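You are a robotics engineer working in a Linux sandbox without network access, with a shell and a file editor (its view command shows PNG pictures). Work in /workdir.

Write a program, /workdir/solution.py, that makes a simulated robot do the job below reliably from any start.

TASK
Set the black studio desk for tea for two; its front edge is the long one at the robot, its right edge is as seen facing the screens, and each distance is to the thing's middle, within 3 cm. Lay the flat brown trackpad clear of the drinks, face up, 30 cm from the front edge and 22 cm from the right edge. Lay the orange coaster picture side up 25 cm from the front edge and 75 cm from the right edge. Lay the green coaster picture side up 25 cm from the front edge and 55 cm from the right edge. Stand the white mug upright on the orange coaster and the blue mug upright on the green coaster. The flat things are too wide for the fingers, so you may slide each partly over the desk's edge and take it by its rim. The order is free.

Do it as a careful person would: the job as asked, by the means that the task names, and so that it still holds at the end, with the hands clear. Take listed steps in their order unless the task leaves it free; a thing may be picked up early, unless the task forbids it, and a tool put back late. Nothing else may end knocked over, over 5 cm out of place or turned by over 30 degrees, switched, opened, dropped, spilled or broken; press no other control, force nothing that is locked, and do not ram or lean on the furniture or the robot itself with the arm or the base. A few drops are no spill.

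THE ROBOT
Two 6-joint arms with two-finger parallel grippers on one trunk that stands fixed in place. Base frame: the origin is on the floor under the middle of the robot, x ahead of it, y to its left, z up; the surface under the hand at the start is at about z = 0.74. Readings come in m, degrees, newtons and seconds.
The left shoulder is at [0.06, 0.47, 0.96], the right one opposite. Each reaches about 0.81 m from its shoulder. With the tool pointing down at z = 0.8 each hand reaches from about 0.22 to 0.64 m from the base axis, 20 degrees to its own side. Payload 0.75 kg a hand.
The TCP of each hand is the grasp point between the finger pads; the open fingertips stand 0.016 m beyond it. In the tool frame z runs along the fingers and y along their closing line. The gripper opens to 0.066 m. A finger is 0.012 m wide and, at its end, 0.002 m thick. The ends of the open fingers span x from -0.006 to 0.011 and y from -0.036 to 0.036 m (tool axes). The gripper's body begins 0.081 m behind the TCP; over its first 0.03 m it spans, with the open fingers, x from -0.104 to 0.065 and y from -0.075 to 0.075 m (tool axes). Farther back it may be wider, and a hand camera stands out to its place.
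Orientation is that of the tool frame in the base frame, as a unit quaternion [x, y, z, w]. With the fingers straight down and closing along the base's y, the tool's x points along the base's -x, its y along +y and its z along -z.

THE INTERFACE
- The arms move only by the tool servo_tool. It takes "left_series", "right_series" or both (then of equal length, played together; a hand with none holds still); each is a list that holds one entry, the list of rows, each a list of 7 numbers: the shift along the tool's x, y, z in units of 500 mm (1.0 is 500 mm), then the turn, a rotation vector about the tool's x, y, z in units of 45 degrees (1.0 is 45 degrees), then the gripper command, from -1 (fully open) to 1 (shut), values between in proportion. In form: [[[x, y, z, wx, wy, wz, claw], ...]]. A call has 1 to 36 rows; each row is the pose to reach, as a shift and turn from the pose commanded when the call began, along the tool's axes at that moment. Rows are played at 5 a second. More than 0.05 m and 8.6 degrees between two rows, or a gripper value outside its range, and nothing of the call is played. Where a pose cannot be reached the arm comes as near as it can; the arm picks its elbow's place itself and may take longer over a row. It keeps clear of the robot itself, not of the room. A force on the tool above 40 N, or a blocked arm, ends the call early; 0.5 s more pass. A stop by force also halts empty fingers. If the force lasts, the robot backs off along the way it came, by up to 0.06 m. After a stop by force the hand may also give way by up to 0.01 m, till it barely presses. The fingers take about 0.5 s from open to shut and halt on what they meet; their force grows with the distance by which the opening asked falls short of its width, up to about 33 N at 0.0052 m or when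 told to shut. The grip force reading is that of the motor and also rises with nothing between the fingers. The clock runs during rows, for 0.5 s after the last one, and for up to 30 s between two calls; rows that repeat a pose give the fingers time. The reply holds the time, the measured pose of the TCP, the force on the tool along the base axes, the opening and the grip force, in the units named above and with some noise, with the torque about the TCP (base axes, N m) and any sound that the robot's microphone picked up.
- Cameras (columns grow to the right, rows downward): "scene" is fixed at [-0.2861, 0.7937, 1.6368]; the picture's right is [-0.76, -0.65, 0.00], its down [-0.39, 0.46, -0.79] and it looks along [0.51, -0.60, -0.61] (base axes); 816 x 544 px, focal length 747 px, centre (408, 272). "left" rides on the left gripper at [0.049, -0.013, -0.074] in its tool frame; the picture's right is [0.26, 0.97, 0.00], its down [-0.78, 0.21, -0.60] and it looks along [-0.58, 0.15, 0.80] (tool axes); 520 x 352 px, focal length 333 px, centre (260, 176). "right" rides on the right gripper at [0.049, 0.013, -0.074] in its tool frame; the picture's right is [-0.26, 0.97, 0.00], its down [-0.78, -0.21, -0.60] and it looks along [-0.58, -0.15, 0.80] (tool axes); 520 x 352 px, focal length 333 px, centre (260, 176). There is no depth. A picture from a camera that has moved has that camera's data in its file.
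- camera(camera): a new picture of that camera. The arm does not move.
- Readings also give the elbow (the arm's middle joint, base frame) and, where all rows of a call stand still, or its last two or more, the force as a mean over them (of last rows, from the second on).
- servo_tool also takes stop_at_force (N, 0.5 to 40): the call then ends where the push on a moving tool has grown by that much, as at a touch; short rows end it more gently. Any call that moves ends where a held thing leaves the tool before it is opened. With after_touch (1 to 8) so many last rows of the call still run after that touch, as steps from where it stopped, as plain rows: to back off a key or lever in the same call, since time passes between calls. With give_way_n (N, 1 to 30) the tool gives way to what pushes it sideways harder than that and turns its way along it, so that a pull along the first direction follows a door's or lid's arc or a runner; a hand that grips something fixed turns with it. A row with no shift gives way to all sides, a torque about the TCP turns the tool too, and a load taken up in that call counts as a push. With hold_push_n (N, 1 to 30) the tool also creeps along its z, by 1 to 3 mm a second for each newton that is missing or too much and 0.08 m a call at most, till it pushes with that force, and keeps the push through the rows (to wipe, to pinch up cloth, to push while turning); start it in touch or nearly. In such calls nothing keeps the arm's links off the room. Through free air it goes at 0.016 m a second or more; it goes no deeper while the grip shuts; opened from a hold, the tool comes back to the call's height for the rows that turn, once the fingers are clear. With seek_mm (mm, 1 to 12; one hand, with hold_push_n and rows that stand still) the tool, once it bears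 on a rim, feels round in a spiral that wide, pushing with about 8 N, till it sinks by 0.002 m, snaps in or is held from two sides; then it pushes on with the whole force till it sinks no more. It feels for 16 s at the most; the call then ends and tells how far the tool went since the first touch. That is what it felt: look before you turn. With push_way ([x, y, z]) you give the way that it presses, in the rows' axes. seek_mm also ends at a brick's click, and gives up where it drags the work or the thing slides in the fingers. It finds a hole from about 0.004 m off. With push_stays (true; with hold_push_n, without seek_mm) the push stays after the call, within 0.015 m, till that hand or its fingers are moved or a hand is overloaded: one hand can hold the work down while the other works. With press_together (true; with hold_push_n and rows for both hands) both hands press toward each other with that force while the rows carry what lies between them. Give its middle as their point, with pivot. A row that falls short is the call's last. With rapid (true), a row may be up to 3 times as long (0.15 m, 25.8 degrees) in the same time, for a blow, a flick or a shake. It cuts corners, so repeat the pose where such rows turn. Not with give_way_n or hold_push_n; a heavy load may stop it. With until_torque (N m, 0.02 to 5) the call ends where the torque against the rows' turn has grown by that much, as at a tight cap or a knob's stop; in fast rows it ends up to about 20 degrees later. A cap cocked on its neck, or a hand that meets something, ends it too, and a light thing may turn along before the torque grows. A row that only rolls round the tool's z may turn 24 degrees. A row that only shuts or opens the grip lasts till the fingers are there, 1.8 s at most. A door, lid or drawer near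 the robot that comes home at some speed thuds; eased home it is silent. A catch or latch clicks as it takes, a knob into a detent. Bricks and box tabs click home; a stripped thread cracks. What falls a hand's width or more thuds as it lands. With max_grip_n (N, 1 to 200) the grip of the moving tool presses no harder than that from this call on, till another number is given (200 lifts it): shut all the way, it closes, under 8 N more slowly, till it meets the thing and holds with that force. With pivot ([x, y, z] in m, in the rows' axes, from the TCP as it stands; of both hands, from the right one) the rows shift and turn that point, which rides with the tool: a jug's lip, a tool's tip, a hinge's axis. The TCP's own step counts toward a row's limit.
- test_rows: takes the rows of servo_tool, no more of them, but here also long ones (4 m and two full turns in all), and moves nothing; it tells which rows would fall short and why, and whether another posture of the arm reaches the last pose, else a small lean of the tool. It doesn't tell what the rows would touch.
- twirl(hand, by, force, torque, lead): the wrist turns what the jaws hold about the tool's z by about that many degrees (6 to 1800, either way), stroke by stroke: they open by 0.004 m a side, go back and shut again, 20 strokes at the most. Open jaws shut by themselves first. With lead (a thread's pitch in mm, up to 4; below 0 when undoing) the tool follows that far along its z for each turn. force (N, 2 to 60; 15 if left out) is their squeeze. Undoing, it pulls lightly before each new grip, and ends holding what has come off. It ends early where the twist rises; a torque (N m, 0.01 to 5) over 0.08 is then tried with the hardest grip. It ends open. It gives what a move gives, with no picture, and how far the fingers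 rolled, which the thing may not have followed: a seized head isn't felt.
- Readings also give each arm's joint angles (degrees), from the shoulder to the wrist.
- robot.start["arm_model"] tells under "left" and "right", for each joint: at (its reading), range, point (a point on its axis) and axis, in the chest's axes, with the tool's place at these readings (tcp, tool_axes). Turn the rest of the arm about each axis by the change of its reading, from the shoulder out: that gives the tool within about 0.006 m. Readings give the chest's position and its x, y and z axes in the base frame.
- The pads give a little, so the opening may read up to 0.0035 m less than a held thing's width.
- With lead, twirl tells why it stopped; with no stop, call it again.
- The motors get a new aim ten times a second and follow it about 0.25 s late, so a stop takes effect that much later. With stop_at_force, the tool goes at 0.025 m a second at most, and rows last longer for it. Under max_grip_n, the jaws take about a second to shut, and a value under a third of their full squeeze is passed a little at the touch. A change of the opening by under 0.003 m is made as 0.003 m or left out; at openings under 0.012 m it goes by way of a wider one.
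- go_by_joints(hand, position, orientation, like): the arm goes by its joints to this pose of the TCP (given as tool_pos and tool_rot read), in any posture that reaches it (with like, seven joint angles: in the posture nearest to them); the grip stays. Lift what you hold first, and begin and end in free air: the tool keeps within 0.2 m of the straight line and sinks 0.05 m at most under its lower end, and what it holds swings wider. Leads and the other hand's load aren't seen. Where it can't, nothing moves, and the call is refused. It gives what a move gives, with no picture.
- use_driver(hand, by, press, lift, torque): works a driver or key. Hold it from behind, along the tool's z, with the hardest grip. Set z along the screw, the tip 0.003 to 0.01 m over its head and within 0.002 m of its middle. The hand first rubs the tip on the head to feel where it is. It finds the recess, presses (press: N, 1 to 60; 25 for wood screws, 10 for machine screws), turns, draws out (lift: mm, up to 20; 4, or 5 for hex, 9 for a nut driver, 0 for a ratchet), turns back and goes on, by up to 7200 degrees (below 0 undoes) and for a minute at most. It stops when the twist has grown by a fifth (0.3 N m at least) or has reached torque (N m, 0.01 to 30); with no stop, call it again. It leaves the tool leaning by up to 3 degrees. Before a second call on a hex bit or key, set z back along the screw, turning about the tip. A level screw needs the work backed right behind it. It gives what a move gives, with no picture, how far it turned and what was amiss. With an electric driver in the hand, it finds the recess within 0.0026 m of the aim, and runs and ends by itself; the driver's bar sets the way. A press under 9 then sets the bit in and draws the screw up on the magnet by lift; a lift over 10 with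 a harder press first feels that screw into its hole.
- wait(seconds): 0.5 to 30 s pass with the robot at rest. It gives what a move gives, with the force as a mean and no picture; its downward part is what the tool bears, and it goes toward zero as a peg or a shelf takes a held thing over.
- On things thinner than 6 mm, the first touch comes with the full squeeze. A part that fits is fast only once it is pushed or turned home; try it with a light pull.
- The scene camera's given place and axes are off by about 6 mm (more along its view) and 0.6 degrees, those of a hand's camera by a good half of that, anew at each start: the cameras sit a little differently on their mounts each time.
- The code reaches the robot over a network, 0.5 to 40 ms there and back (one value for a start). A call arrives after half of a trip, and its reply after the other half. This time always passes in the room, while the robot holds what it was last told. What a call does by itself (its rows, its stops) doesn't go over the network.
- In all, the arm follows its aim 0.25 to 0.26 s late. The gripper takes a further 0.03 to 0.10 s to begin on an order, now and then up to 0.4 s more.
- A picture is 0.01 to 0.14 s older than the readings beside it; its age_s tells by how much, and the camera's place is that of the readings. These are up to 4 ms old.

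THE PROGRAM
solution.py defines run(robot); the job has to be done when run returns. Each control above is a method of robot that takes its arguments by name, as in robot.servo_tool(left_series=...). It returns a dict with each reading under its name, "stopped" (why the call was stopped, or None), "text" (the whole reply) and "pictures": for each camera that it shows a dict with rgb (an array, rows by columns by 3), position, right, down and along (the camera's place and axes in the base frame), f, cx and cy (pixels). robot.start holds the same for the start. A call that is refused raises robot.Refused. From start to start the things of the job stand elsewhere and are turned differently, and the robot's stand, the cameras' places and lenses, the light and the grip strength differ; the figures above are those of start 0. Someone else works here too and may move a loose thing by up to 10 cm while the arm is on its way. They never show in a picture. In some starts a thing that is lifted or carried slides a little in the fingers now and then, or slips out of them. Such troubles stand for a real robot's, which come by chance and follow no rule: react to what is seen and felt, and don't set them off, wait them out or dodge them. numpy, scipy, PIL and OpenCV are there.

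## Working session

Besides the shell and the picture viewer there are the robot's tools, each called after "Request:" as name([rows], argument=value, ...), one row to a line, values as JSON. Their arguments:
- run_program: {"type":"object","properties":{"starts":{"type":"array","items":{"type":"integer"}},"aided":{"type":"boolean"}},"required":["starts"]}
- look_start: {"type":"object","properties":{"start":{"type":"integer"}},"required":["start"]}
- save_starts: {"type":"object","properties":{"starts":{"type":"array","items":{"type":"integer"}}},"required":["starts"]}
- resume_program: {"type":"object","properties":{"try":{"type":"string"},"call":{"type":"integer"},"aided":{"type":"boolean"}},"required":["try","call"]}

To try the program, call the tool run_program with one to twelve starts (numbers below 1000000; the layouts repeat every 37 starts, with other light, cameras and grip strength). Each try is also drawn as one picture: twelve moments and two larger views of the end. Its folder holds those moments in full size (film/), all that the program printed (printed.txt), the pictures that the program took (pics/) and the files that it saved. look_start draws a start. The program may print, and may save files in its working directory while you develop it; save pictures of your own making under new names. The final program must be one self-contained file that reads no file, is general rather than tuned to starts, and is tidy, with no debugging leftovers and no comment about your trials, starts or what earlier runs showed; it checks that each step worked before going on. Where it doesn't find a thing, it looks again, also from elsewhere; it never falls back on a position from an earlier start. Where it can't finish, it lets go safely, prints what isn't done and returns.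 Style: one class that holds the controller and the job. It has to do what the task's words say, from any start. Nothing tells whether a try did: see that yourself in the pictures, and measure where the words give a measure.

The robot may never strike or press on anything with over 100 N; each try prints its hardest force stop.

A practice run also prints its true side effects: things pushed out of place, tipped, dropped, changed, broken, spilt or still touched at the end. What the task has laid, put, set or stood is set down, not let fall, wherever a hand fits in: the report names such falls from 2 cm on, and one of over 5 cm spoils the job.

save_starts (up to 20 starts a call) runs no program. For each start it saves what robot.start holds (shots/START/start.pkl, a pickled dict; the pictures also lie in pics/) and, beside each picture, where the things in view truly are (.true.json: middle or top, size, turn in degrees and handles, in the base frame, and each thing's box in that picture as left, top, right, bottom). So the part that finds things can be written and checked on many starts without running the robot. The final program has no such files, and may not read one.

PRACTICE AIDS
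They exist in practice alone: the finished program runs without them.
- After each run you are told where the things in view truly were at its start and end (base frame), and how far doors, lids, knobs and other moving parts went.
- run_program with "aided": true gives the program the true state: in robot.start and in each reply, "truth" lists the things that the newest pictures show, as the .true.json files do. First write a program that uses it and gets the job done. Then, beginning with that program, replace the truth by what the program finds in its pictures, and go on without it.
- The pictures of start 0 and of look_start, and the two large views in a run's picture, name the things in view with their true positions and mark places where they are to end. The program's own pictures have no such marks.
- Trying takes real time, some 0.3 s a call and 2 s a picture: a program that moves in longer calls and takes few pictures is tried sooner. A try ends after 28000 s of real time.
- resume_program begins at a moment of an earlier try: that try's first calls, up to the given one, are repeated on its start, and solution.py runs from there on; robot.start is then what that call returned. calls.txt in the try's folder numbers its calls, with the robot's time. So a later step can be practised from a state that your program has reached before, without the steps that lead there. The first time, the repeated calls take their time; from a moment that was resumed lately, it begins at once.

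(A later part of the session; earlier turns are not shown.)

Request:
run_program(starts=[1,35,8], aided=true)

```text
start 1: the program ran to its end; ended at 565 s after 402 calls; force stops 0; side effects: none; picture: runs/009_start1/film.png
truly, at the start (base frame, m): trackpad middle [0.372, -0.27, 0.744], turned -93.0 degrees; studio desk top top [0.605, 0.09, 0.74], turned -90.0 degrees; printed coaster middle [0.361, 0.151, 0.743], turned -61.0 degrees; printed coaster middle [0.321, -0.001, 0.743], turned 38.0 degrees; mug middle [0.538, 0.476, 0.787], turned -89.0 degrees; mug middle [0.551, -0.165, 0.787], turned 98.0 degrees; stream music knob middle [0.352, 0.36, 0.779], turned to 135.0 degrees (shut 0.0, open 270.0); stream alerts knob middle [0.302, 0.36, 0.779], turned to 135.0 degrees (shut 0.0, open 270.0); stream voice knob middle [0.352, 0.41, 0.779], turned to 0.0 degrees (shut 0.0, open 270.0); stream game knob middle [0.302, 0.41, 0.779], turned to 135.0 degrees (shut 0.0, open 270.0); stream break button middle [0.32, 0.472, 0.773], slid to -0.0 (shut 0.0, open 0.003); stream outro button middle [0.289, 0.472, 0.773], slid to -0.0 (shut 0.0, open 0.003); stream controller middle [0.322, 0.465, 0.755], turned -90.0 degrees; mixer main fader middle [0.71, 0.315, 0.85], slid to -0.0 (shut 0.0, open 0.06); stream screen button middle [0.32, 0.508, 0.773], slid to -0.0 (shut 0.0, open 0.003); stream camera button middle [0.32, 0.544, 0.773], slid to -0.0 (shut 0.0, open 0.003)
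truly, at the end (base frame, m): trackpad middle [0.541, -0.324, 0.744], turned -93.0 degrees; studio desk top top [0.605, 0.09, 0.74], turned -90.0 degrees; printed coaster middle [0.482, 0.205, 0.743], turned -60.0 degrees; printed coaster middle [0.492, -0.012, 0.743], turned 26.0 degrees; mug middle [0.49, 0.185, 0.793], turned -85.0 degrees; mug middle [0.491, 0.011, 0.793], turned 93.0 degrees; stream alerts knob middle [0.302, 0.36, 0.779], turned to 135.0 degrees (shut 0.0, open 270.0); stream game knob middle [0.302, 0.41, 0.779], turned to 135.0 degrees (shut 0.0, open 270.0); stream music knob middle [0.352, 0.36, 0.779], turned to 135.0 degrees (shut 0.0, open 270.0); stream voice knob middle [0.352, 0.41, 0.779], turned to 0.0 degrees (shut 0.0, open 270.0); stream outro button middle [0.289, 0.472, 0.773], slid to -0.0 (shut 0.0, open 0.003); stream break button middle [0.32, 0.472, 0.773], slid to -0.0 (shut 0.0, open 0.003); stream intro button middle [0.289, 0.508, 0.773], slid to -0.0 (shut 0.0, open 0.003); stream controller middle [0.322, 0.465, 0.755], turned -90.0 degrees; stream screen button middle [0.32, 0.508, 0.773], slid to -0.0 (shut 0.0, open 0.003); stream clip button middle [0.289, 0.544, 0.773], slid to -0.0 (shut 0.0, open 0.003)
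truly, parts that move: stream music knob turns from 0 (shut) to 270 (open) degrees: 135 at the start, 135 to 135 on the way, 135 at the end; stream alerts knob turns from 0 (shut) to 270 (open) degrees: 135 at the start, 135 to 135 on the way, 135 at the end; stream voice knob turns from 0 (shut) to 270 (open) degrees: 0 at the start, 0 to 0 on the way, 0 at the end; stream game knob turns from 0 (shut) to 270 (open) degrees: 135 at the start, 135 to 135 on the way, 135 at the end; stream break button slides from 0 (shut) to 3 (open) mm: -0 at the start, -0 to -0 on the way, -0 at the end; stream outro button slides from 0 (shut) to 3 (open) mm: -0 at the start, -0 to -0 on the way, -0 at the end; mixer main fader slides from 0 (shut) to 60 (open) mm: -0 at the start, -0 to -0 on the way, -0 at the end; stream screen button slides from 0 (shut) to 3 (open) mm: -0 at the start, -0 to -0 on the way, -0 at the end
Done: the trackpad is 0.8 cm from its place.
Done: the orange coaster is 1.4 cm from its place.
Done: the green coaster is 1.8 cm from its place.
Done: the white mug is 0.8 cm from its place.
Done: the blue mug is 0.7 cm from its place.

start 35: the program ran to its end; ended at 397 s after 264 calls; force stops 0; side effects: none; picture: runs/009_start35/film.png
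truly, at the start (base frame, m): trackpad middle [0.361, -0.2, 0.745], turned -93.0 degrees; studio desk top top [0.655, 0.14, 0.74], turned -90.0 degrees; printed coaster middle [0.372, 0.186, 0.743], turned 55.0 degrees; printed coaster middle [0.37, 0.028, 0.743], turned 109.0 degrees; mug middle [0.636, 0.5, 0.787], turned 101.0 degrees; mug middle [0.63, -0.105, 0.787], turned -114.0 degrees; stream music knob middle [0.402, 0.41, 0.779], turned to 135.0 degrees (shut 0.0, open 270.0); stream alerts knob middle [0.352, 0.41, 0.779], turned to 135.0 degrees (shut 0.0, open 270.0); stream voice knob middle [0.402, 0.46, 0.779], turned to 0.0 degrees (shut 0.0, open 270.0); stream game knob middle [0.352, 0.46, 0.779], turned to 135.0 degrees (shut 0.0, open 270.0); stream break button middle [0.37, 0.522, 0.773], slid to -0.0 (shut 0.0, open 0.003); stream outro button middle [0.339, 0.522, 0.773], slid to -0.0 (shut 0.0, open 0.003); stream controller middle [0.372, 0.515, 0.755], turned -90.0 degrees; stream screen button middle [0.37, 0.558, 0.773], slid to -0.0 (shut 0.0, open 0.003); stream intro button middle [0.339, 0.558, 0.773], slid to -0.0 (shut 0.0, open 0.003); stream camera button middle [0.37, 0.594, 0.773], slid to -0.0 (shut 0.0, open 0.003)
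truly, at the end (base frame, m): trackpad middle [0.592, -0.287, 0.744], turned -93.0 degrees; studio desk top top [0.655, 0.14, 0.74], turned -90.0 degrees; printed coaster middle [0.545, 0.248, 0.743], turned 55.0 degrees; printed coaster middle [0.533, 0.07, 0.743], turned 106.0 degrees; mug middle [0.542, 0.26, 0.793], turned 98.0 degrees; mug middle [0.539, 0.043, 0.793], turned -92.0 degrees; stream alerts knob middle [0.352, 0.41, 0.779], turned to 135.0 degrees (shut 0.0, open 270.0); stream game knob middle [0.352, 0.46, 0.779], turned to 135.0 degrees (shut 0.0, open 270.0); stream music knob middle [0.402, 0.41, 0.779], turned to 135.0 degrees (shut 0.0, open 270.0); stream voice knob middle [0.402, 0.46, 0.779], turned to 0.0 degrees (shut 0.0, open 270.0); stream outro button middle [0.339, 0.522, 0.773], slid to -0.0 (shut 0.0, open 0.003); stream break button middle [0.37, 0.522, 0.773], slid to -0.0 (shut 0.0, open 0.003); stream intro button middle [0.339, 0.558, 0.773], slid to -0.0 (shut 0.0, open 0.003); stream controller middle [0.372, 0.515, 0.755], turned -90.0 degrees; stream screen button middle [0.37, 0.558, 0.773], slid to -0.0 (shut 0.0, open 0.003); stream clip button middle [0.339, 0.594, 0.773], slid to -0.0 (shut 0.0, open 0.003)
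truly, parts that move: stream music knob turns from 0 (shut) to 270 (open) degrees: 135 at the start, 135 to 135 on the way, 135 at the end; stream alerts knob turns from 0 (shut) to 270 (open) degrees: 135 at the start, 135 to 135 on the way, 135 at the end; stream voice knob turns from 0 (shut) to 270 (open) degrees: 0 at the start, 0 to 0 on the way, 0 at the end; stream game knob turns from 0 (shut) to 270 (open) degrees: 135 at the start, 135 to 135 on the way, 135 at the end; stream break button slides from 0 (shut) to 3 (open) mm: -0 at the start, -0 to -0 on the way, -0 at the end; stream outro button slides from 0 (shut) to 3 (open) mm: -0 at the start, -0 to -0 on the way, -0 at the end; stream screen button slides from 0 (shut) to 3 (open) mm: -0 at the start, -0 to -0 on the way, -0 at the end; stream intro button slides from 0 (shut) to 3 (open) mm: -0 at the start, -0 to -0 on the way, -0 at the end
Done: the trackpad is 0.8 cm from its place.
Done: the orange coaster is 0.7 cm from its place.
Done: the green coaster is 2.2 cm from its place.
Done: the white mug is 0.4 cm from its place.
Done: the blue mug is 1.2 cm from its place.

start 8: the program ran to its end; ended at 282 s after 196 calls; force stops 0; side effects: none; picture: runs/009_start8/film.png
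truly, at the start (base frame, m): trackpad middle [0.376, -0.207, 0.744], turned -93.0 degrees; studio desk top top [0.655, 0.14, 0.74], turned -90.0 degrees; printed coaster middle [0.425, 0.196, 0.743], turned 151.0 degrees; printed coaster middle [0.445, 0.051, 0.743], turned 16.0 degrees; mug middle [0.607, 0.412, 0.787], turned 26.0 degrees; mug middle [0.574, -0.097, 0.787], turned -169.0 degrees; stream music knob middle [0.402, 0.41, 0.779], turned to 135.0 degrees (shut 0.0, open 270.0); stream alerts knob middle [0.352, 0.41, 0.779], turned to 135.0 degrees (shut 0.0, open 270.0); stream voice knob middle [0.402, 0.46, 0.779], turned to 0.0 degrees (shut 0.0, open 270.0); stream game knob middle [0.352, 0.46, 0.779], turned to 135.0 degrees (shut 0.0, open 270.0); stream break button middle [0.37, 0.522, 0.773], slid to -0.0 (shut 0.0, open 0.003); stream controller middle [0.372, 0.515, 0.755], turned -90.0 degrees; stream screen button middle [0.37, 0.558, 0.773], slid to -0.0 (shut 0.0, open 0.003); space bar middle [0.74, 0.15, 0.753], slid to -0.0 (shut 0.0, open 0.003); typing key v middle [0.761, 0.183, 0.753], slid to -0.0 (shut 0.0, open 0.002); typing key c middle [0.761, 0.204, 0.753], slid to -0.0 (shut 0.0, open 0.002)
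truly, at the end (base frame, m): trackpad middle [0.591, -0.294, 0.744], turned -93.0 degrees; studio desk top top [0.655, 0.14, 0.74], turned -90.0 degrees; printed coaster middle [0.546, 0.241, 0.743], turned 151.0 degrees; printed coaster middle [0.539, 0.052, 0.743], turned 13.0 degrees; mug middle [0.559, 0.239, 0.793], turned 13.0 degrees; mug middle [0.516, 0.058, 0.793], turned -175.0 degrees; stream alerts knob middle [0.352, 0.41, 0.779], turned to 135.0 degrees (shut 0.0, open 270.0); stream game knob middle [0.352, 0.46, 0.779], turned to 135.0 degrees (shut 0.0, open 270.0); stream music knob middle [0.402, 0.41, 0.779], turned to 135.0 degrees (shut 0.0, open 270.0); stream voice knob middle [0.402, 0.46, 0.779], turned to 0.0 degrees (shut 0.0, open 270.0); stream outro button middle [0.339, 0.522, 0.773], slid to -0.0 (shut 0.0, open 0.003); stream break button middle [0.37, 0.522, 0.773], slid to -0.0 (shut 0.0, open 0.003); stream controller middle [0.372, 0.515, 0.755], turned -90.0 degrees; stream intro button middle [0.339, 0.558, 0.773], slid to -0.0 (shut 0.0, open 0.003); stream screen button middle [0.37, 0.558, 0.773], slid to -0.0 (shut 0.0, open 0.003); stream clip button middle [0.339, 0.594, 0.773], slid to -0.0 (shut 0.0, open 0.003)
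truly, parts that move: stream music knob turns from 0 (shut) to 270 (open) degrees: 135 at the start, 135 to 135 on the way, 135 at the end; stream alerts knob turns from 0 (shut) to 270 (open) degrees: 135 at the start, 135 to 135 on the way, 135 at the end; stream voice knob turns from 0 (shut) to 270 (open) degrees: 0 at the start, 0 to 0 on the way, 0 at the end; stream game knob turns from 0 (shut) to 270 (open) degrees: 135 at the start, 135 to 135 on the way, 135 at the end; stream break button slides from 0 (shut) to 3 (open) mm: -0 at the start, -0 to -0 on the way, -0 at the end; stream screen button slides from 0 (shut) to 3 (open) mm: -0 at the start, -0 to -0 on the way, -0 at the end; space bar slides from 0 (shut) to 3 (open) mm: -0 at the start, -0 to -0 on the way, -0 at the end; typing key v slides from 0 (shut) to 2 (open) mm: -0 at the start, -0 to -0 on the way, -0 at the end
Done: the trackpad is 0.9 cm from its place.
Done: the orange coaster is 0.9 cm from its place.
Done: the green coaster is 1.7 cm from its place.
Done: the white mug is 0.5 cm from its place.
Done: the blue mug is 0.9 cm from its place.
```

```bash
cd /workdir; ls; ls runs; wc -l dev/main.py; cat dev/main.py
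```

```text
dev
pics
runs
shots
solution.py
start0
002_start1
004_start0
005_start1
005_start8
006_start6
007_start12
007_start20
007_start21
007_start23
007_start31
007_start35
007_start4
007_start9
008_start0
009_start1
009_start35
009_start8
961 dev/main.py
"""Sets the studio desk for tea for two.

The flat things are pressed with two fingertips and slid to their places; the mugs are pinched by
their wall and carried low over the desk. Everything is measured with the hand cameras. One Kalman
filter holds both the places of the things and the errors of each arm's readings.
"""
from types import SimpleNamespace

import cv2
import numpy as np
from scipy.spatial.transform import Rotation

DESK_Z = 0.74
HANDS = {"left": 1, "right": -1}

# Half length, half width and thickness of the flat things.
FLATS = {"trackpad": (0.08, 0.0575, 0.008),
         "orange coaster": (0.0475, 0.0475, 0.006),
         "green coaster": (0.0475, 0.0475, 0.006)}
# Distances from the desk's front and right edges.
GOALS = {"trackpad": (0.30, 0.22), "orange coaster": (0.25, 0.75), "green coaster": (0.25, 0.55)}
COASTER_OF = {"white mug": "orange coaster", "blue mug": "green coaster"}
THINGS = (*FLATS, *COASTER_OF)
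MUG_RADIUS, MUG_WALL, MUG_HEIGHT = 0.039, 0.0365, 0.095
HANDLE_BEARINGS = np.radians(np.arange(0, 360, 10))
# The weakest change of colour per pixel, in desk brightnesses, that counts as a thing's edge.
EDGE_FLOOR = {"trackpad": 0.035, "orange coaster": 0.1, "green coaster": 0.1, "white mug": 0.08, "blue mug": 0.06}

# Corners of one finger in the tool frame, y counted outward from its pad.
FINGER = np.array([(-.006, 0, .016), (.011, 0, .016), (-.006, .003, .016), (.011, .003, .016),
                   (-.018, 0, -.05), (.018, 0, -.05), (-.018, .03, -.035), (.018, .03, -.035),
                   (-.012, .05, -.03), (.012, .05, -.03)])

# The underside of the gripper's body and its camera.
BODY = np.array([(x, y, -0.081) for x in np.linspace(-0.104, 0.065, 7) for y in np.linspace(-0.075, 0.075, 6)]
                + [(0.065, y, -0.06) for y in (-0.035, 0, 0.035)])
WIDE, PINCH, PRESS = 0.066, 0.043, 0.033
PINCH_DEPTH = 0.024
HOVER, CARRY_LIFT = 0.028, 0.02
TRAVEL_Z, VIEW_Z = 0.905, 0.94

# Where the studio's gear stands: from and to the front edge, from and to the right edge, top.
GEAR = {"computer": (0.42, 0.75, 0.14, 0.40, 0.86), "drive": (0.49, 0.75, 0.14, 0.40, 0.98),
        "keyboard": (0.415, 0.75, 0.38, 0.82, 0.765), "mixer": (0.425, 0.75, 0.82, 1.3, 0.855),
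        "faders": (0.47, 0.75, 0.82, 1.3, 0.92), "controller": (0.0, 0.14, 0.865, 1.17, 0.795),
        "microphone boom": (-0.05, 0.75, -0.2, 0.09, 1.5)}
PLATFORM_FRONT, PLATFORM_TOP = 0.185, 0.85

# A tool pose is x, y, z, yaw and lean.
PARKED = {"left": (0.28, 0.38, 1.0, 0, 0), "right": (0.25, -0.33, 1.0, 0, 0)}
SURVEY = {"right": [(0.28, -0.22, 1.0, 0, -15), (0.33, -0.22, 0.98, 70, -5), (0.33, -0.2, 1.0, -90, 0)],
          "left": [(0.36, 0.36, 1.02, 0, -5), (0.32, 0.24, 1.0, -90, -5), (0.28, 0.1, 1.0, 0, -15)]}

# The filter's state: six joint offsets and the camera's seat for each arm, x, y and turn for each
# thing and for the sighting being fitted, and the camera's error in the newest picture alone.
SLOT = {"left": slice(0, 12), "right": slice(12, 24),
        **{name: slice(24 + 3 * i, 27 + 3 * i) for i, name in enumerate(THINGS)},
        "sighting": slice(39, 42), "picture": slice(42, 48)}
STATE_SIZE = 48


def unit(vector):
    return vector / (np.linalg.norm(vector, axis=-1, keepdims=True) + 1e-12)


def ramp(value, low, high):
    return np.clip((value - low) / (high - low), 0, 1)


def heading(angle):
    return np.stack([np.cos(angle), np.sin(angle)], -1)


def turned(points, angle):
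    """Points (..., 2 or 3) turned about the vertical."""
    x, y, *rest = np.moveaxis(np.asarray(points, float), -1, 0)
    cos, sin = np.cos(angle), np.sin(angle)
    return np.stack(np.broadcast_arrays(cos * x - sin * y, sin * x + cos * y, *rest), -1)


def tool_axes(yaw, lean):
    """The tool with its closing line level and its fingers leaning by `lean` toward `yaw` (degrees)."""
    cy, sy, cl, sl = (f(np.radians(a)) for a in (yaw, lean) for f in (np.cos, np.sin))
    return np.array([[-cy * cl, -sy, cy * sl], [-sy * cl, cy, sy * sl], [-sl, 0, -cl]])


def above(pose):
    """The tool pose raised to the height at which the hand passes over the mugs."""
    return np.r_[pose[:2], max(pose[2], TRAVEL_Z), pose[3:]]


class TeaSetter:
    def __init__(self, robot):
        self.robot = robot
        self.reading = robot.start
        self.shoulder, self.links = {}, {}
        for hand in HANDS:
            model = robot.start["arm_model"][hand]
            chain = np.array([model["point"][1], model["point"][3], model["point"][5], model["tcp"]])
            self.shoulder[hand] = chain[0] + robot.start["chest position"]
            self.links[hand] = np.linalg.norm(np.diff(chain, axis=0), axis=1)
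        self.state = np.zeros(STATE_SIZE)
        self.cov = np.eye(STATE_SIZE)
        for hand in HANDS:
            self.forget_arm(hand)
        self.known = set()
        self.handle_votes = {mug: np.zeros(len(HANDLE_BEARINGS)) for mug in COASTER_OF}
        self.desk_colours = {hand: [] for hand in HANDS}
        self.desk_views = []
        self.corner = None
        self.tries = dict.fromkeys(THINGS, 0)
        self.unconfirmed = set()
        self.commanded_axes = {hand: self.read_pose(hand)[1] for hand in HANDS}
        self.opening = dict.fromkeys(HANDS, WIDE)
        self.camera_seat = {}
        for hand in HANDS:
            position, axes = self.read_pose(hand)
            self.camera_seat[hand] = (robot.start["pictures"][hand]["position"] - position) @ axes

    # ---------------------------------------------------------------- the arms' geometry

    def read_pose(self, hand):
        return (np.array(self.reading[hand + "_tool_pos"]),
                Rotation.from_quat(self.reading[hand + "_tool_rot"]).as_matrix())

    def posture(self, hand, position, axes):
        """The joints' axes and places for a tool pose, with the arm's stretch and the wrist's bend."""
        upper, fore, tool = self.links[hand]
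        shoulder, wrist = self.shoulder[hand], position - tool * axes[:, 2]
        stretch = np.linalg.norm(wrist - shoulder)
        out = (wrist - shoulder) / stretch
        hinge = unit(np.array([-out[1], out[0], 0]))
        along = (upper ** 2 - fore ** 2 + stretch ** 2) / (2 * stretch)
        elbow = shoulder + along * out + np.sqrt(max(upper ** 2 - along ** 2, 0)) * np.cross(out, hinge)
        forearm = unit(wrist - elbow)
        bend_axis = unit(np.cross(forearm, axes[:, 2])) * np.copysign(1, self.reading[hand + "_joint angles"][5])
        return SimpleNamespace(axes=np.array([(0, 0, 1), hinge, hinge, forearm, bend_axis, axes[:, 2]]),
                               points=np.array([shoulder, shoulder, elbow, wrist, wrist, wrist]),
                               stretch=stretch, bend=np.degrees(np.arccos(np.clip(forearm @ axes[:, 2], -1, 1))))

    def joint_effects(self, hand, position, axes):
        """How each joint's offset turns (rows 0-2) and shifts (rows 3-5) the tool."""
        joints = self.posture(hand, position, axes)
        return np.vstack([joints.axes.T, np.cross(joints.axes, position - joints.points).T])

    # ---------------------------------------------------------------- the filter

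    def reset(self, key, mean, spread):
        slot = SLOT[key]
        self.state[slot] = mean
        self.cov[slot, :] = self.cov[:, slot] = 0
        self.cov[slot, slot] = np.diag(np.square(spread))

    def condition(self, rows, spread):
        """Tells the filter that rows @ state is zero."""
        gain = np.linalg.solve(rows @ self.cov @ rows.T + np.diag(np.square(spread)), rows @ self.cov).T
        self.state = self.state - gain @ rows @ self.state
        self.cov = self.cov - gain @ rows @ self.cov

    def forget_arm(self, hand):
        """The joints may be off by degrees, yet the fingertips only by millimetres."""
        self.reset(hand, 0, [np.radians(3)] * 6 + [np.radians(0.4)] * 3 + [0.003] * 3)
        rows = np.zeros((3, STATE_SIZE))
        place = np.array([0.42, 0.15 * HANDS[hand], 0.85])
        rows[:, SLOT[hand]][:, :6] = self.joint_effects(hand, place, tool_axes(0, 0))[3:]
        self.condition(rows, [0.007] * 3)

    def place(self, name):
        return self.state[SLOT[name]].copy()

    # ---------------------------------------------------------------- pictures

    def make_view(self, hand, picture):
        """A picture, balanced so that the desk is grey and of brightness 1, with its camera's data."""
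        position, axes = self.read_pose(hand)
        view = SimpleNamespace(hand=hand, tcp=position, focal=picture["f"],
                               centre=np.array([picture["cx"], picture["cy"]]) - 0.5,
                               read_eye=np.array(picture["position"]),
                               read_axes=np.array([picture["right"], picture["down"], picture["along"]]))
        view.effects = np.hstack([self.joint_effects(hand, position, axes), np.kron(np.eye(2), axes)])
        view.eye, view.axes = view.read_eye, view.read_axes
        rgb = np.asarray(picture["rgb"], np.float32)
        view.open = np.ones(rgb.shape[:2], np.uint8)
        for finger in self.fingers(self.reading[hand + "_grip_width"]):
            self.blank(view.open, self.project(view, finger @ axes.T + position), 12)
        view.open[:3] = view.open[-3:] = view.open[:, :3] = view.open[:, -3:] = 0
        self.desk_colours[hand].append(np.percentile(rgb[view.open > 0], 40, axis=0) + 1)
        colours = np.array(self.desk_colours[hand][:4])
        desk = np.median(colours / colours.mean(1, keepdims=True), 0) * np.median(colours.mean(1))
        view.image = cv2.GaussianBlur(rgb / desk.astype(np.float32), (0, 0), 1.0)
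        self.aim_view(view, self.state, own_error=False)
        return view

    @staticmethod
    def fingers(opening):
        return [(FINGER + (0, opening / 2, 0)) * (1, side, 1) for side in (-1, 1)]

    @staticmethod
    def blank(mask, pixels, margin):
        hull = cv2.convexHull(np.clip(pixels, -5000, 5000).astype(np.int32))
        cv2.fillConvexPoly(mask, hull, 0)
        cv2.polylines(mask, [hull], True, 0, 2 * margin)

    @staticmethod
    def aim_view(view, state, own_error=True):
        """Puts the view's camera where the state says it truly was."""
        error = view.effects @ state[SLOT[view.hand]] + own_error * state[SLOT["picture"]]
        turn = Rotation.from_rotvec(error[:3]).as_matrix()
        view.pivot = view.tcp + error[3:]
        view.eye = view.pivot + turn @ (view.read_eye - view.tcp)
        view.axes = view.read_axes @ turn.T

    @staticmethod
    def project(view, points):
        local = (points - view.eye) @ view.axes.T
        return view.centre + view.focal * local[..., :2] / np.maximum(local[..., 2:], 0.005)

    @staticmethod
    def pick(image, pixels, *layer):
        """The image's values at the nearest pixels; those outside it get the border's."""
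        column = np.clip(np.rint(pixels[..., 0]), 0, image.shape[1] - 1).astype(int)
        row = np.clip(np.rint(pixels[..., 1]), 0, image.shape[0] - 1).astype(int)
        return image[(row, column, *layer)]

    @staticmethod
    def likeness(view, name):
        """How well each pixel's colour fits the thing, from 0 to 1."""
        red, green, blue = cv2.split(cv2.GaussianBlur(view.image, (0, 0), 1.2))
        top = np.maximum(np.maximum(red, green), blue) + 0.2
        bluish = ramp((blue - np.maximum(red, green)) / top, 0.1, 0.22)
        least = np.minimum(np.minimum(red, green), blue)
        white = ramp(least, 1.5, 2.2) * ramp(least / top, 0.68, 0.78)
        if name == "trackpad":
            return ramp(red - green - np.maximum(green - blue, 0), 0, 0.18) * ramp((red - green) / top, 0.36, 0.28)
        if name == "orange coaster":
            return ramp((red - green) / top, 0.12, 0.25) * ramp(red, 1.4, 1.9)
        if name == "green coaster":
            return np.maximum(ramp((green - np.maximum(red, blue)) / top, 0.03, 0.12), 0.6 * bluish)
        if name == "floor":
            return ramp((green - blue) / top, 0.06, 0.11) * ramp(green, 0.9, 1.4)
        return bluish if name == "blue mug" else white

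    @staticmethod
    def edge_layers(view, floor):
        """For each of twelve directions of the normal, how clear an edge lies at or near each pixel."""
        dx, dy = (cv2.Sobel(view.image, cv2.CV_32F, *order) / 8 for order in ((1, 0), (0, 1)))
        xx, xy, yy = (cv2.GaussianBlur((a * b).mean(2), (0, 0), 1.0) for a, b in ((dx, dx), (dx, dy), (dy, dy)))
        across = [np.sqrt(np.maximum(c * c * xx + 2 * c * s * xy + s * s * yy, 0))
                  for c, s in heading(np.arange(12) * np.pi / 12).astype(np.float32)]
        layers = [ramp(across[k] - 2 * across[k - 6], 0.2 * floor, floor) for k in range(12)]
        return np.dstack([cv2.GaussianBlur(cv2.dilate(layer, np.ones((5, 5))), (0, 0), 1.5) for layer in layers])

    # ---------------------------------------------------------------- the things' shapes

    def foot(self, name, places):
        """The height that the thing stands on at each of the places."""
        height = np.full(np.shape(places)[:-1], DESK_Z)
        if name in COASTER_OF:
            for flat in self.known & set(FLATS):
                *half, thickness = FLATS[flat]
                x, y, turn = self.place(flat)
                on_it = (np.abs(turned(places[..., :2] - (x, y), -turn)) < half).all(-1)
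                height = np.where(on_it, DESK_Z + thickness, height)
        return height

    def shape(self, name, places, eye):
        """For each place: points on the outline as seen from the eye, the outline's direction there,
        points that have the thing's colour and points just beside the thing."""
        if name in FLATS:
            *half, thickness = FLATS[name]
            steps = np.linspace(-0.88, 0.88, 16)
            sides = [turned(np.c_[np.ones(16), steps], k * np.pi / 2) for k in range(4)]
            rim = np.vstack(sides) * half
            course = np.repeat([(0, 1, 0), (-1, 0, 0), (0, -1, 0), (1, 0, 0)], 16, 0)
            grid = np.stack(np.meshgrid(steps[::3], steps[::3]), -1).reshape(-1, 2) * half
            beside = (np.vstack(sides) * np.add(half, 0.009))[::2]
            rim, grid, beside = (np.c_[p, np.full(len(p), thickness)] for p in (rim, grid, beside))
            turn = places[:, 2:]
        else:
            toward = eye[:2] - places[:, :2]
            turn = np.arctan2(toward[:, 1:], toward[:, :1])
            flank = np.arccos(np.minimum(MUG_RADIUS / np.linalg.norm(toward, axis=1, keepdims=True), 0.99))

            def ring(radius, angle, height):
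                return np.stack(np.broadcast_arrays(radius * np.cos(angle), radius * np.sin(angle), height), -1)

            far = np.pi + (np.pi - flank) * np.linspace(-0.9, 0.9, 20)
< truncated lines 313-689 >
...s[1]][1] + abs(yaw - bearing) / 120
                                + 25 * np.linalg.norm(offset) * (name in FLATS))
                        if cost < np.inf:
                            yield SimpleNamespace(**{**vars(plan), "leans": leans, "cost": cost})

    def plan(self, name, goal, places):
        """The best way to take the thing straight to the goal, or None."""
        if not self.way_is_free(name, goal, places):
            return None
        start = places[name][:2]
        blocks = self.blocks({mug: place for mug, place in places.items() if mug != name and mug in COASTER_OF})
        best = None
        for plan in sorted(self.grips(name, start, goal), key=lambda plan: plan.cost):
            if best and plan.cost > best.cost:
                break
            poses = [self.grip_pose(plan, start + part * (goal - start), part) for part in np.linspace(0, 1, 6)]
            points = [self.hand_points(pose, PRESS if name in FLATS else PINCH) for pose in poses]
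            gap = self.gap(np.vstack([*points, self.hand_points(poses[0], WIDE) + (0, 0, HOVER)]), blocks)
            if name in FLATS:
                gap = min(gap, np.vstack([p[-len(BODY):] for p in points])[:, 2].min() - DESK_Z - 0.008)
                tips = points[0][points[0][:, 2] < DESK_Z + 0.016]
                gap = min(gap, tips[:, 0].min() - self.corner[0] + 0.002)
            else:
                own = np.array([(*start, 0, 0, 0, MUG_RADIUS, self.foot(name, start) + MUG_HEIGHT)])
                gap = min(gap, self.gap(points[0][-len(BODY):], own),
                          self.gap(points[0], np.array(self.handle_blocks(name, start))))
            plan.cost += 3 * ramp(gap, 0.03, 0.008) ** 2
            plan.gap = gap
            if gap > 0.008 and max(self.strain(plan.hand, pose) for pose in poses) < np.inf:
                best = plan if best is None or plan.cost < best.cost else best
        return best

    def detour(self, name, places):
        """A move of some thing, the named one included, after which the named one can go to its goal."""
        goal = self.goal(name)
        movers = sorted(places, key=lambda thing: (self.is_done(thing), thing not in COASTER_OF, thing != name))
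        for later in ((), COASTER_OF):
            for mover in movers:
                rest = {thing: place for thing, place in places.items()
                        if thing == name or (thing != mover and thing not in later)}
                if mover != name and not self.plan(name, goal, rest):
                    continue
                taken = np.array([self.goal(flat) for flat in FLATS if flat != mover])
                spots = [spot for spot in self.spots(0.04) if np.linalg.norm(taken - spot, axis=1).min() > 0.13]
                for spot in sorted(spots, key=lambda spot: np.linalg.norm(spot - places[mover][:2]))[:40]:
                    after = {**rest, mover: np.r_[spot, places[mover][2]]}
                    if self.way_is_free(mover, spot, places) and self.plan(name, goal, after):
                        plan = self.plan(mover, spot, places)
                        if plan:
                            return plan
        return None

    # ---------------------------------------------------------------- moving

    def tool_error(self, hand, position, axes):
        error = self.joint_effects(hand, position, axes) @ self.state[SLOT[hand]][:6]
        return Rotation.from_rotvec(error[:3]).as_matrix(), error[3:]

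    def pose(self, hand):
        """Where the tool truly is, turned as it was last told."""
        position, axes = self.read_pose(hand)
        turn, shift = self.tool_error(hand, position, axes)
        axes = turn @ self.commanded_axes[hand]
        return np.r_[position + shift, np.degrees(np.arctan2([-axes[0, 1], -axes[2, 0]], [axes[1, 1], -axes[2, 2]]))]

    def move(self, hand, pose=None, opening=None, step=0.035, hold=1, push=None):
        """Shifts the command by what the tool still lacks to the pose, and so never drives it too far.
        With `push` the tool finds its own height, bearing down with that force. Returns whether the
        move ran through without a stop."""
        start = self.pose(hand)
        change = np.zeros(5) if pose is None else pose - start
        count = int(max(np.linalg.norm(change[:3]) / step, np.abs(change[3:]).sum() / 6)) + 1
        path = [(self.read_pose(hand)[0], self.commanded_axes[hand])]
        for part in np.arange(1, count + 1) / count * (pose is not None):
            if not part:
                break
            true = start + part * change
            turn, shift = self.tool_error(hand, true[:3], tool_axes(*true[3:]))
            position, axes = path[-1]
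            swing = Rotation.from_matrix(axes.T @ turn.T @ tool_axes(*true[3:])).as_rotvec()
            pieces = int(max(np.linalg.norm(swing) / np.radians(8), np.linalg.norm(true[:3] - shift - position) / 0.045)) + 1
            path += [(position + k * (true[:3] - shift - position), axes @ Rotation.from_rotvec(k * swing).as_matrix())
                     for k in np.arange(1, pieces + 1) / pieces]
        path += [path[-1]] * hold
        self.opening[hand] = self.opening[hand] if opening is None else opening
        for first in range(0, len(path) - 1, 36):
            (origin, frame), *part = path[first:first + 37]
            rows = [[*(position - origin) @ frame / 0.5,
                     *Rotation.from_matrix(frame.T @ axes).as_rotvec() / np.radians(45),
                     1 - 2 * self.opening[hand] / WIDE] for position, axes in part]
            options = {"hold_push_n": push, "push_way": (-frame[2]).tolist()} if push else {}
            self.reading = self.robot.servo_tool(**{hand + "_series": [np.array(rows).tolist()]}, **options)
            axes = self.read_pose(hand)[1]
            astray = Rotation.from_matrix(axes.T @ part[-1][1]).magnitude() > np.radians(6)
            self.commanded_axes[hand] = axes if self.reading["stopped"] or astray else part[-1][1]
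            if self.reading["stopped"]:
                return False
        return True

    def reach(self, hand, pose, within=0.004, step=0.035, rounds=4):
        """Moves to the pose, making up for the soft joints. Returns whether the tool got there."""
        for _ in range(rounds):
            if not self.move(hand, pose, step=step):
                return False
            if np.linalg.norm(self.pose(hand)[:3] - pose[:3]) < within:
                break
        return np.linalg.norm(self.pose(hand)[:3] - pose[:3]) < within + 0.008

    def rise(self, hand):
        """Takes the hand straight up over the mugs' height and opens it."""
        clear = above(self.pose(hand))
        for _ in range(4):
            if self.pose(hand)[2] > TRAVEL_Z - 0.012:
                break
            self.move(hand, clear + (0, 0, 0.01, 0, 0), step=0.025)
        if self.opening[hand] != WIDE:
            self.move(hand, opening=WIDE, hold=2)

    def travel(self, hand, pose, alone=False):
        """Takes the empty hand to a pose above the things, with the other hand parked."""
        other = "left" if hand == "right" else "right"
        if not alone and np.linalg.norm(self.pose(other)[:3] - PARKED[other][:3]) > 0.05:
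            self.travel(other, PARKED[other], alone=True)
        for _ in range(3):
            self.rise(hand)
            if self.reach(hand, np.array(pose, float), within=0.025, rounds=2):
                return True
        return False

    # ---------------------------------------------------------------- handling the things

    def approach(self, plan, height):
        """Brings the open fingers to that height over the grip and checks that the thing is still there."""
        name, hand = plan.name, plan.hand
        hover = self.grip_pose(plan, self.place(name)) + (0, 0, height, 0, 0)
        if not (self.travel(hand, above(hover)) and self.reach(hand, hover, within=0.01, rounds=2)):
            return False
        verdict = self.look(hand).verdicts[name]
        if verdict == "there" or (verdict is None and name in self.unconfirmed):
            self.unconfirmed.discard(name)
            return True
        self.unconfirmed |= {name} if verdict is None else set()
        return False

    def expect(self, plan, start):
        """Notes where the thing should now be, going by the hand's way since `start`."""
        place = self.place(plan.name)
        place[:2] += self.pose(plan.hand)[:2] - start[:2]
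        self.reset(plan.name, place, (0.01, 0.01, 0.2))
        if plan.name in COASTER_OF:
            self.handle_votes[plan.name] *= 0.3

    def slide(self, plan):
        """Presses the flat thing with two fingertips and slides it to the plan's goal."""
        name, hand = plan.name, plan.hand
        if not self.approach(plan, HOVER):
            return
        self.tries[name] += 1
        push = min(8 + 3 * (name == "trackpad") + 2 * (self.tries[name] - 1), 16)
        self.move(hand, opening=PRESS, hold=2)
        grip = self.grip_pose(plan, self.place(name))
        if not (self.reach(hand, grip + (0, 0, 0.008, 0, 0), within=0.006, step=0.012, rounds=2)
                and self.move(hand, hold=10, push=push)):
            return
        start = self.pose(hand)
        end = self.grip_pose(plan, plan.goal, 1) + (start - grip) * (1, 1, 1, 0, 0)
        for _ in range(4):
            if not self.move(hand, end, step=0.01, hold=2, push=push):
                break
            end[2] = self.pose(hand)[2]
            if np.linalg.norm(self.pose(hand)[:2] - end[:2]) < 0.004:
                break
        self.expect(plan, start)
        self.move(hand, self.pose(hand) - np.r_[0.012 * unit(end[:2] - start[:2]), 0, 0, 0], hold=0)

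    def holds(self, hand):
        return 0.0015 < self.reading[hand + "_grip_width"] < 0.013

    def carry(self, plan):
        """Pinches the mug's wall, carries it low over the desk and sets it down at the plan's goal."""
        name, hand = plan.name, plan.hand
        if not self.approach(plan, PINCH_DEPTH + HOVER):
            return
        self.tries[name] += 1
        self.move(hand, opening=PINCH, hold=1)
        grip = self.grip_pose(plan, self.place(name))
        if not self.reach(hand, grip, step=0.012):
            return
        self.move(hand, opening=0, hold=4)
        start = self.pose(hand)
        if self.holds(hand):
            self.bring(plan, grip, start)
        if self.holds(hand):
            self.move(hand, hold=12, push=4)
        self.expect(plan, start)
        if self.reading[hand + "_grip_width"] > 0.0015:
            self.move(hand, opening=PINCH, hold=3)

    def bring(self, plan, grip, start):
        """Takes the held mug to just over the goal, in short legs that keep its height. Ends at a stop or slip."""
        hand = plan.hand
        along = heading(np.radians(plan.yaw))
        end = self.grip_pose(plan, plan.goal)
        end[:2] += along * (along @ (start - grip)[:2])
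        end[2] += start[2] - grip[2]
        lifted = np.r_[start[:2], max(start[2], end[2] - 0.006) + CARRY_LIFT, end[3:]]
        if not self.reach(hand, lifted, within=0.007, step=0.012, rounds=5):
            return
        over = np.r_[end[:2], lifted[2:]]
        legs = int(np.linalg.norm(over[:2] - lifted[:2]) / 0.02) + 1
        for part in np.arange(1, legs + 1) / legs:
            if not (self.holds(hand) and self.move(hand, lifted + part * (over - lifted), step=0.01, hold=0)):
                return
        if self.holds(hand):
            self.reach(hand, end + (0, 0, 0.004, 0, 0), within=0.003, step=0.008)

    # ---------------------------------------------------------------- the job

    def goal(self, name):
        return self.place(COASTER_OF[name])[:2] if name in COASTER_OF else self.corner + GOALS[name]

    def miss(self, name):
        if not {name, COASTER_OF.get(name, name)} <= self.known:
            return np.inf
        return np.linalg.norm(self.place(name)[:2] - self.goal(name))

    def is_done(self, name):
        """Near enough, by a measure that eases with each try and for a coaster that bears its mug."""
        loaded = any(coaster == name and self.miss(mug) < 0.03 for mug, coaster in COASTER_OF.items())
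        return self.miss(name) < (0.02 if loaded else min(0.008 + 0.003 * self.tries[name], 0.02))

    def open_jobs(self):
        """What can be done next: coasters, then mugs whose coaster is in place, then the trackpad."""
        order = (*COASTER_OF.values(), *COASTER_OF, "trackpad")
        return [name for name in order if name in self.known and not self.is_done(name) and self.tries[name] < 7
                and (name in FLATS or self.is_done(COASTER_OF[name]))]

    def next_plan(self):
        self.locate_desk()
        places = {name: self.place(name) for name in self.known}
        for name in self.open_jobs():
            plan = self.plan(name, self.goal(name), places) or self.detour(name, places)
            if plan:
                return plan
        return None

    def set_the_desk(self):
        for name in THINGS:
            if name not in self.known:
                self.find(name)
        checked, in_view = False, None
        for _ in range(60):
            plan = self.next_plan()
            if plan is None and checked:
                return
            if plan is None:
                for name in ("trackpad", "blue mug", "green coaster", "orange coaster", "white mug"):
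                    self.find(name)
                checked, in_view = True, None
            elif in_view != plan.name:
                self.find(plan.name, plan.hand)
                in_view = plan.name
            else:
                (self.slide if plan.name in FLATS else self.carry)(plan)
                self.rise(plan.hand)
                self.find(plan.name, plan.hand)
                checked = False

    def withdraw(self):
        """Sets down what a hand still holds and parks both hands."""
        for hand in HANDS:
            if self.opening[hand] == 0 and self.holds(hand):
                self.move(hand, hold=15, push=4)
                self.move(hand, opening=PINCH, hold=3)
            self.rise(hand)
        for hand in HANDS:
            self.travel(hand, PARKED[hand], alone=True)

    def run(self):
        try:
            if not self.survey():
                print("Not done: the desk's edges were not found, so nothing was moved.")
                return
            self.set_the_desk()
        except self.robot.Refused as refusal:
            print("The robot refused a call:", refusal)
        finally:
            self.withdraw()
        for name in THINGS:
            miss = self.miss(name) if self.corner is not None else np.inf
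            if miss == np.inf:
                print(f"Not done: the {name}, as it or its place was not found.")
            else:
                print(f"{'Done' if miss < 0.025 else 'Not done'}: the {name} is {miss * 100:.1f} cm from its place.")


def run(robot):
    TeaSetter(robot).run()
```

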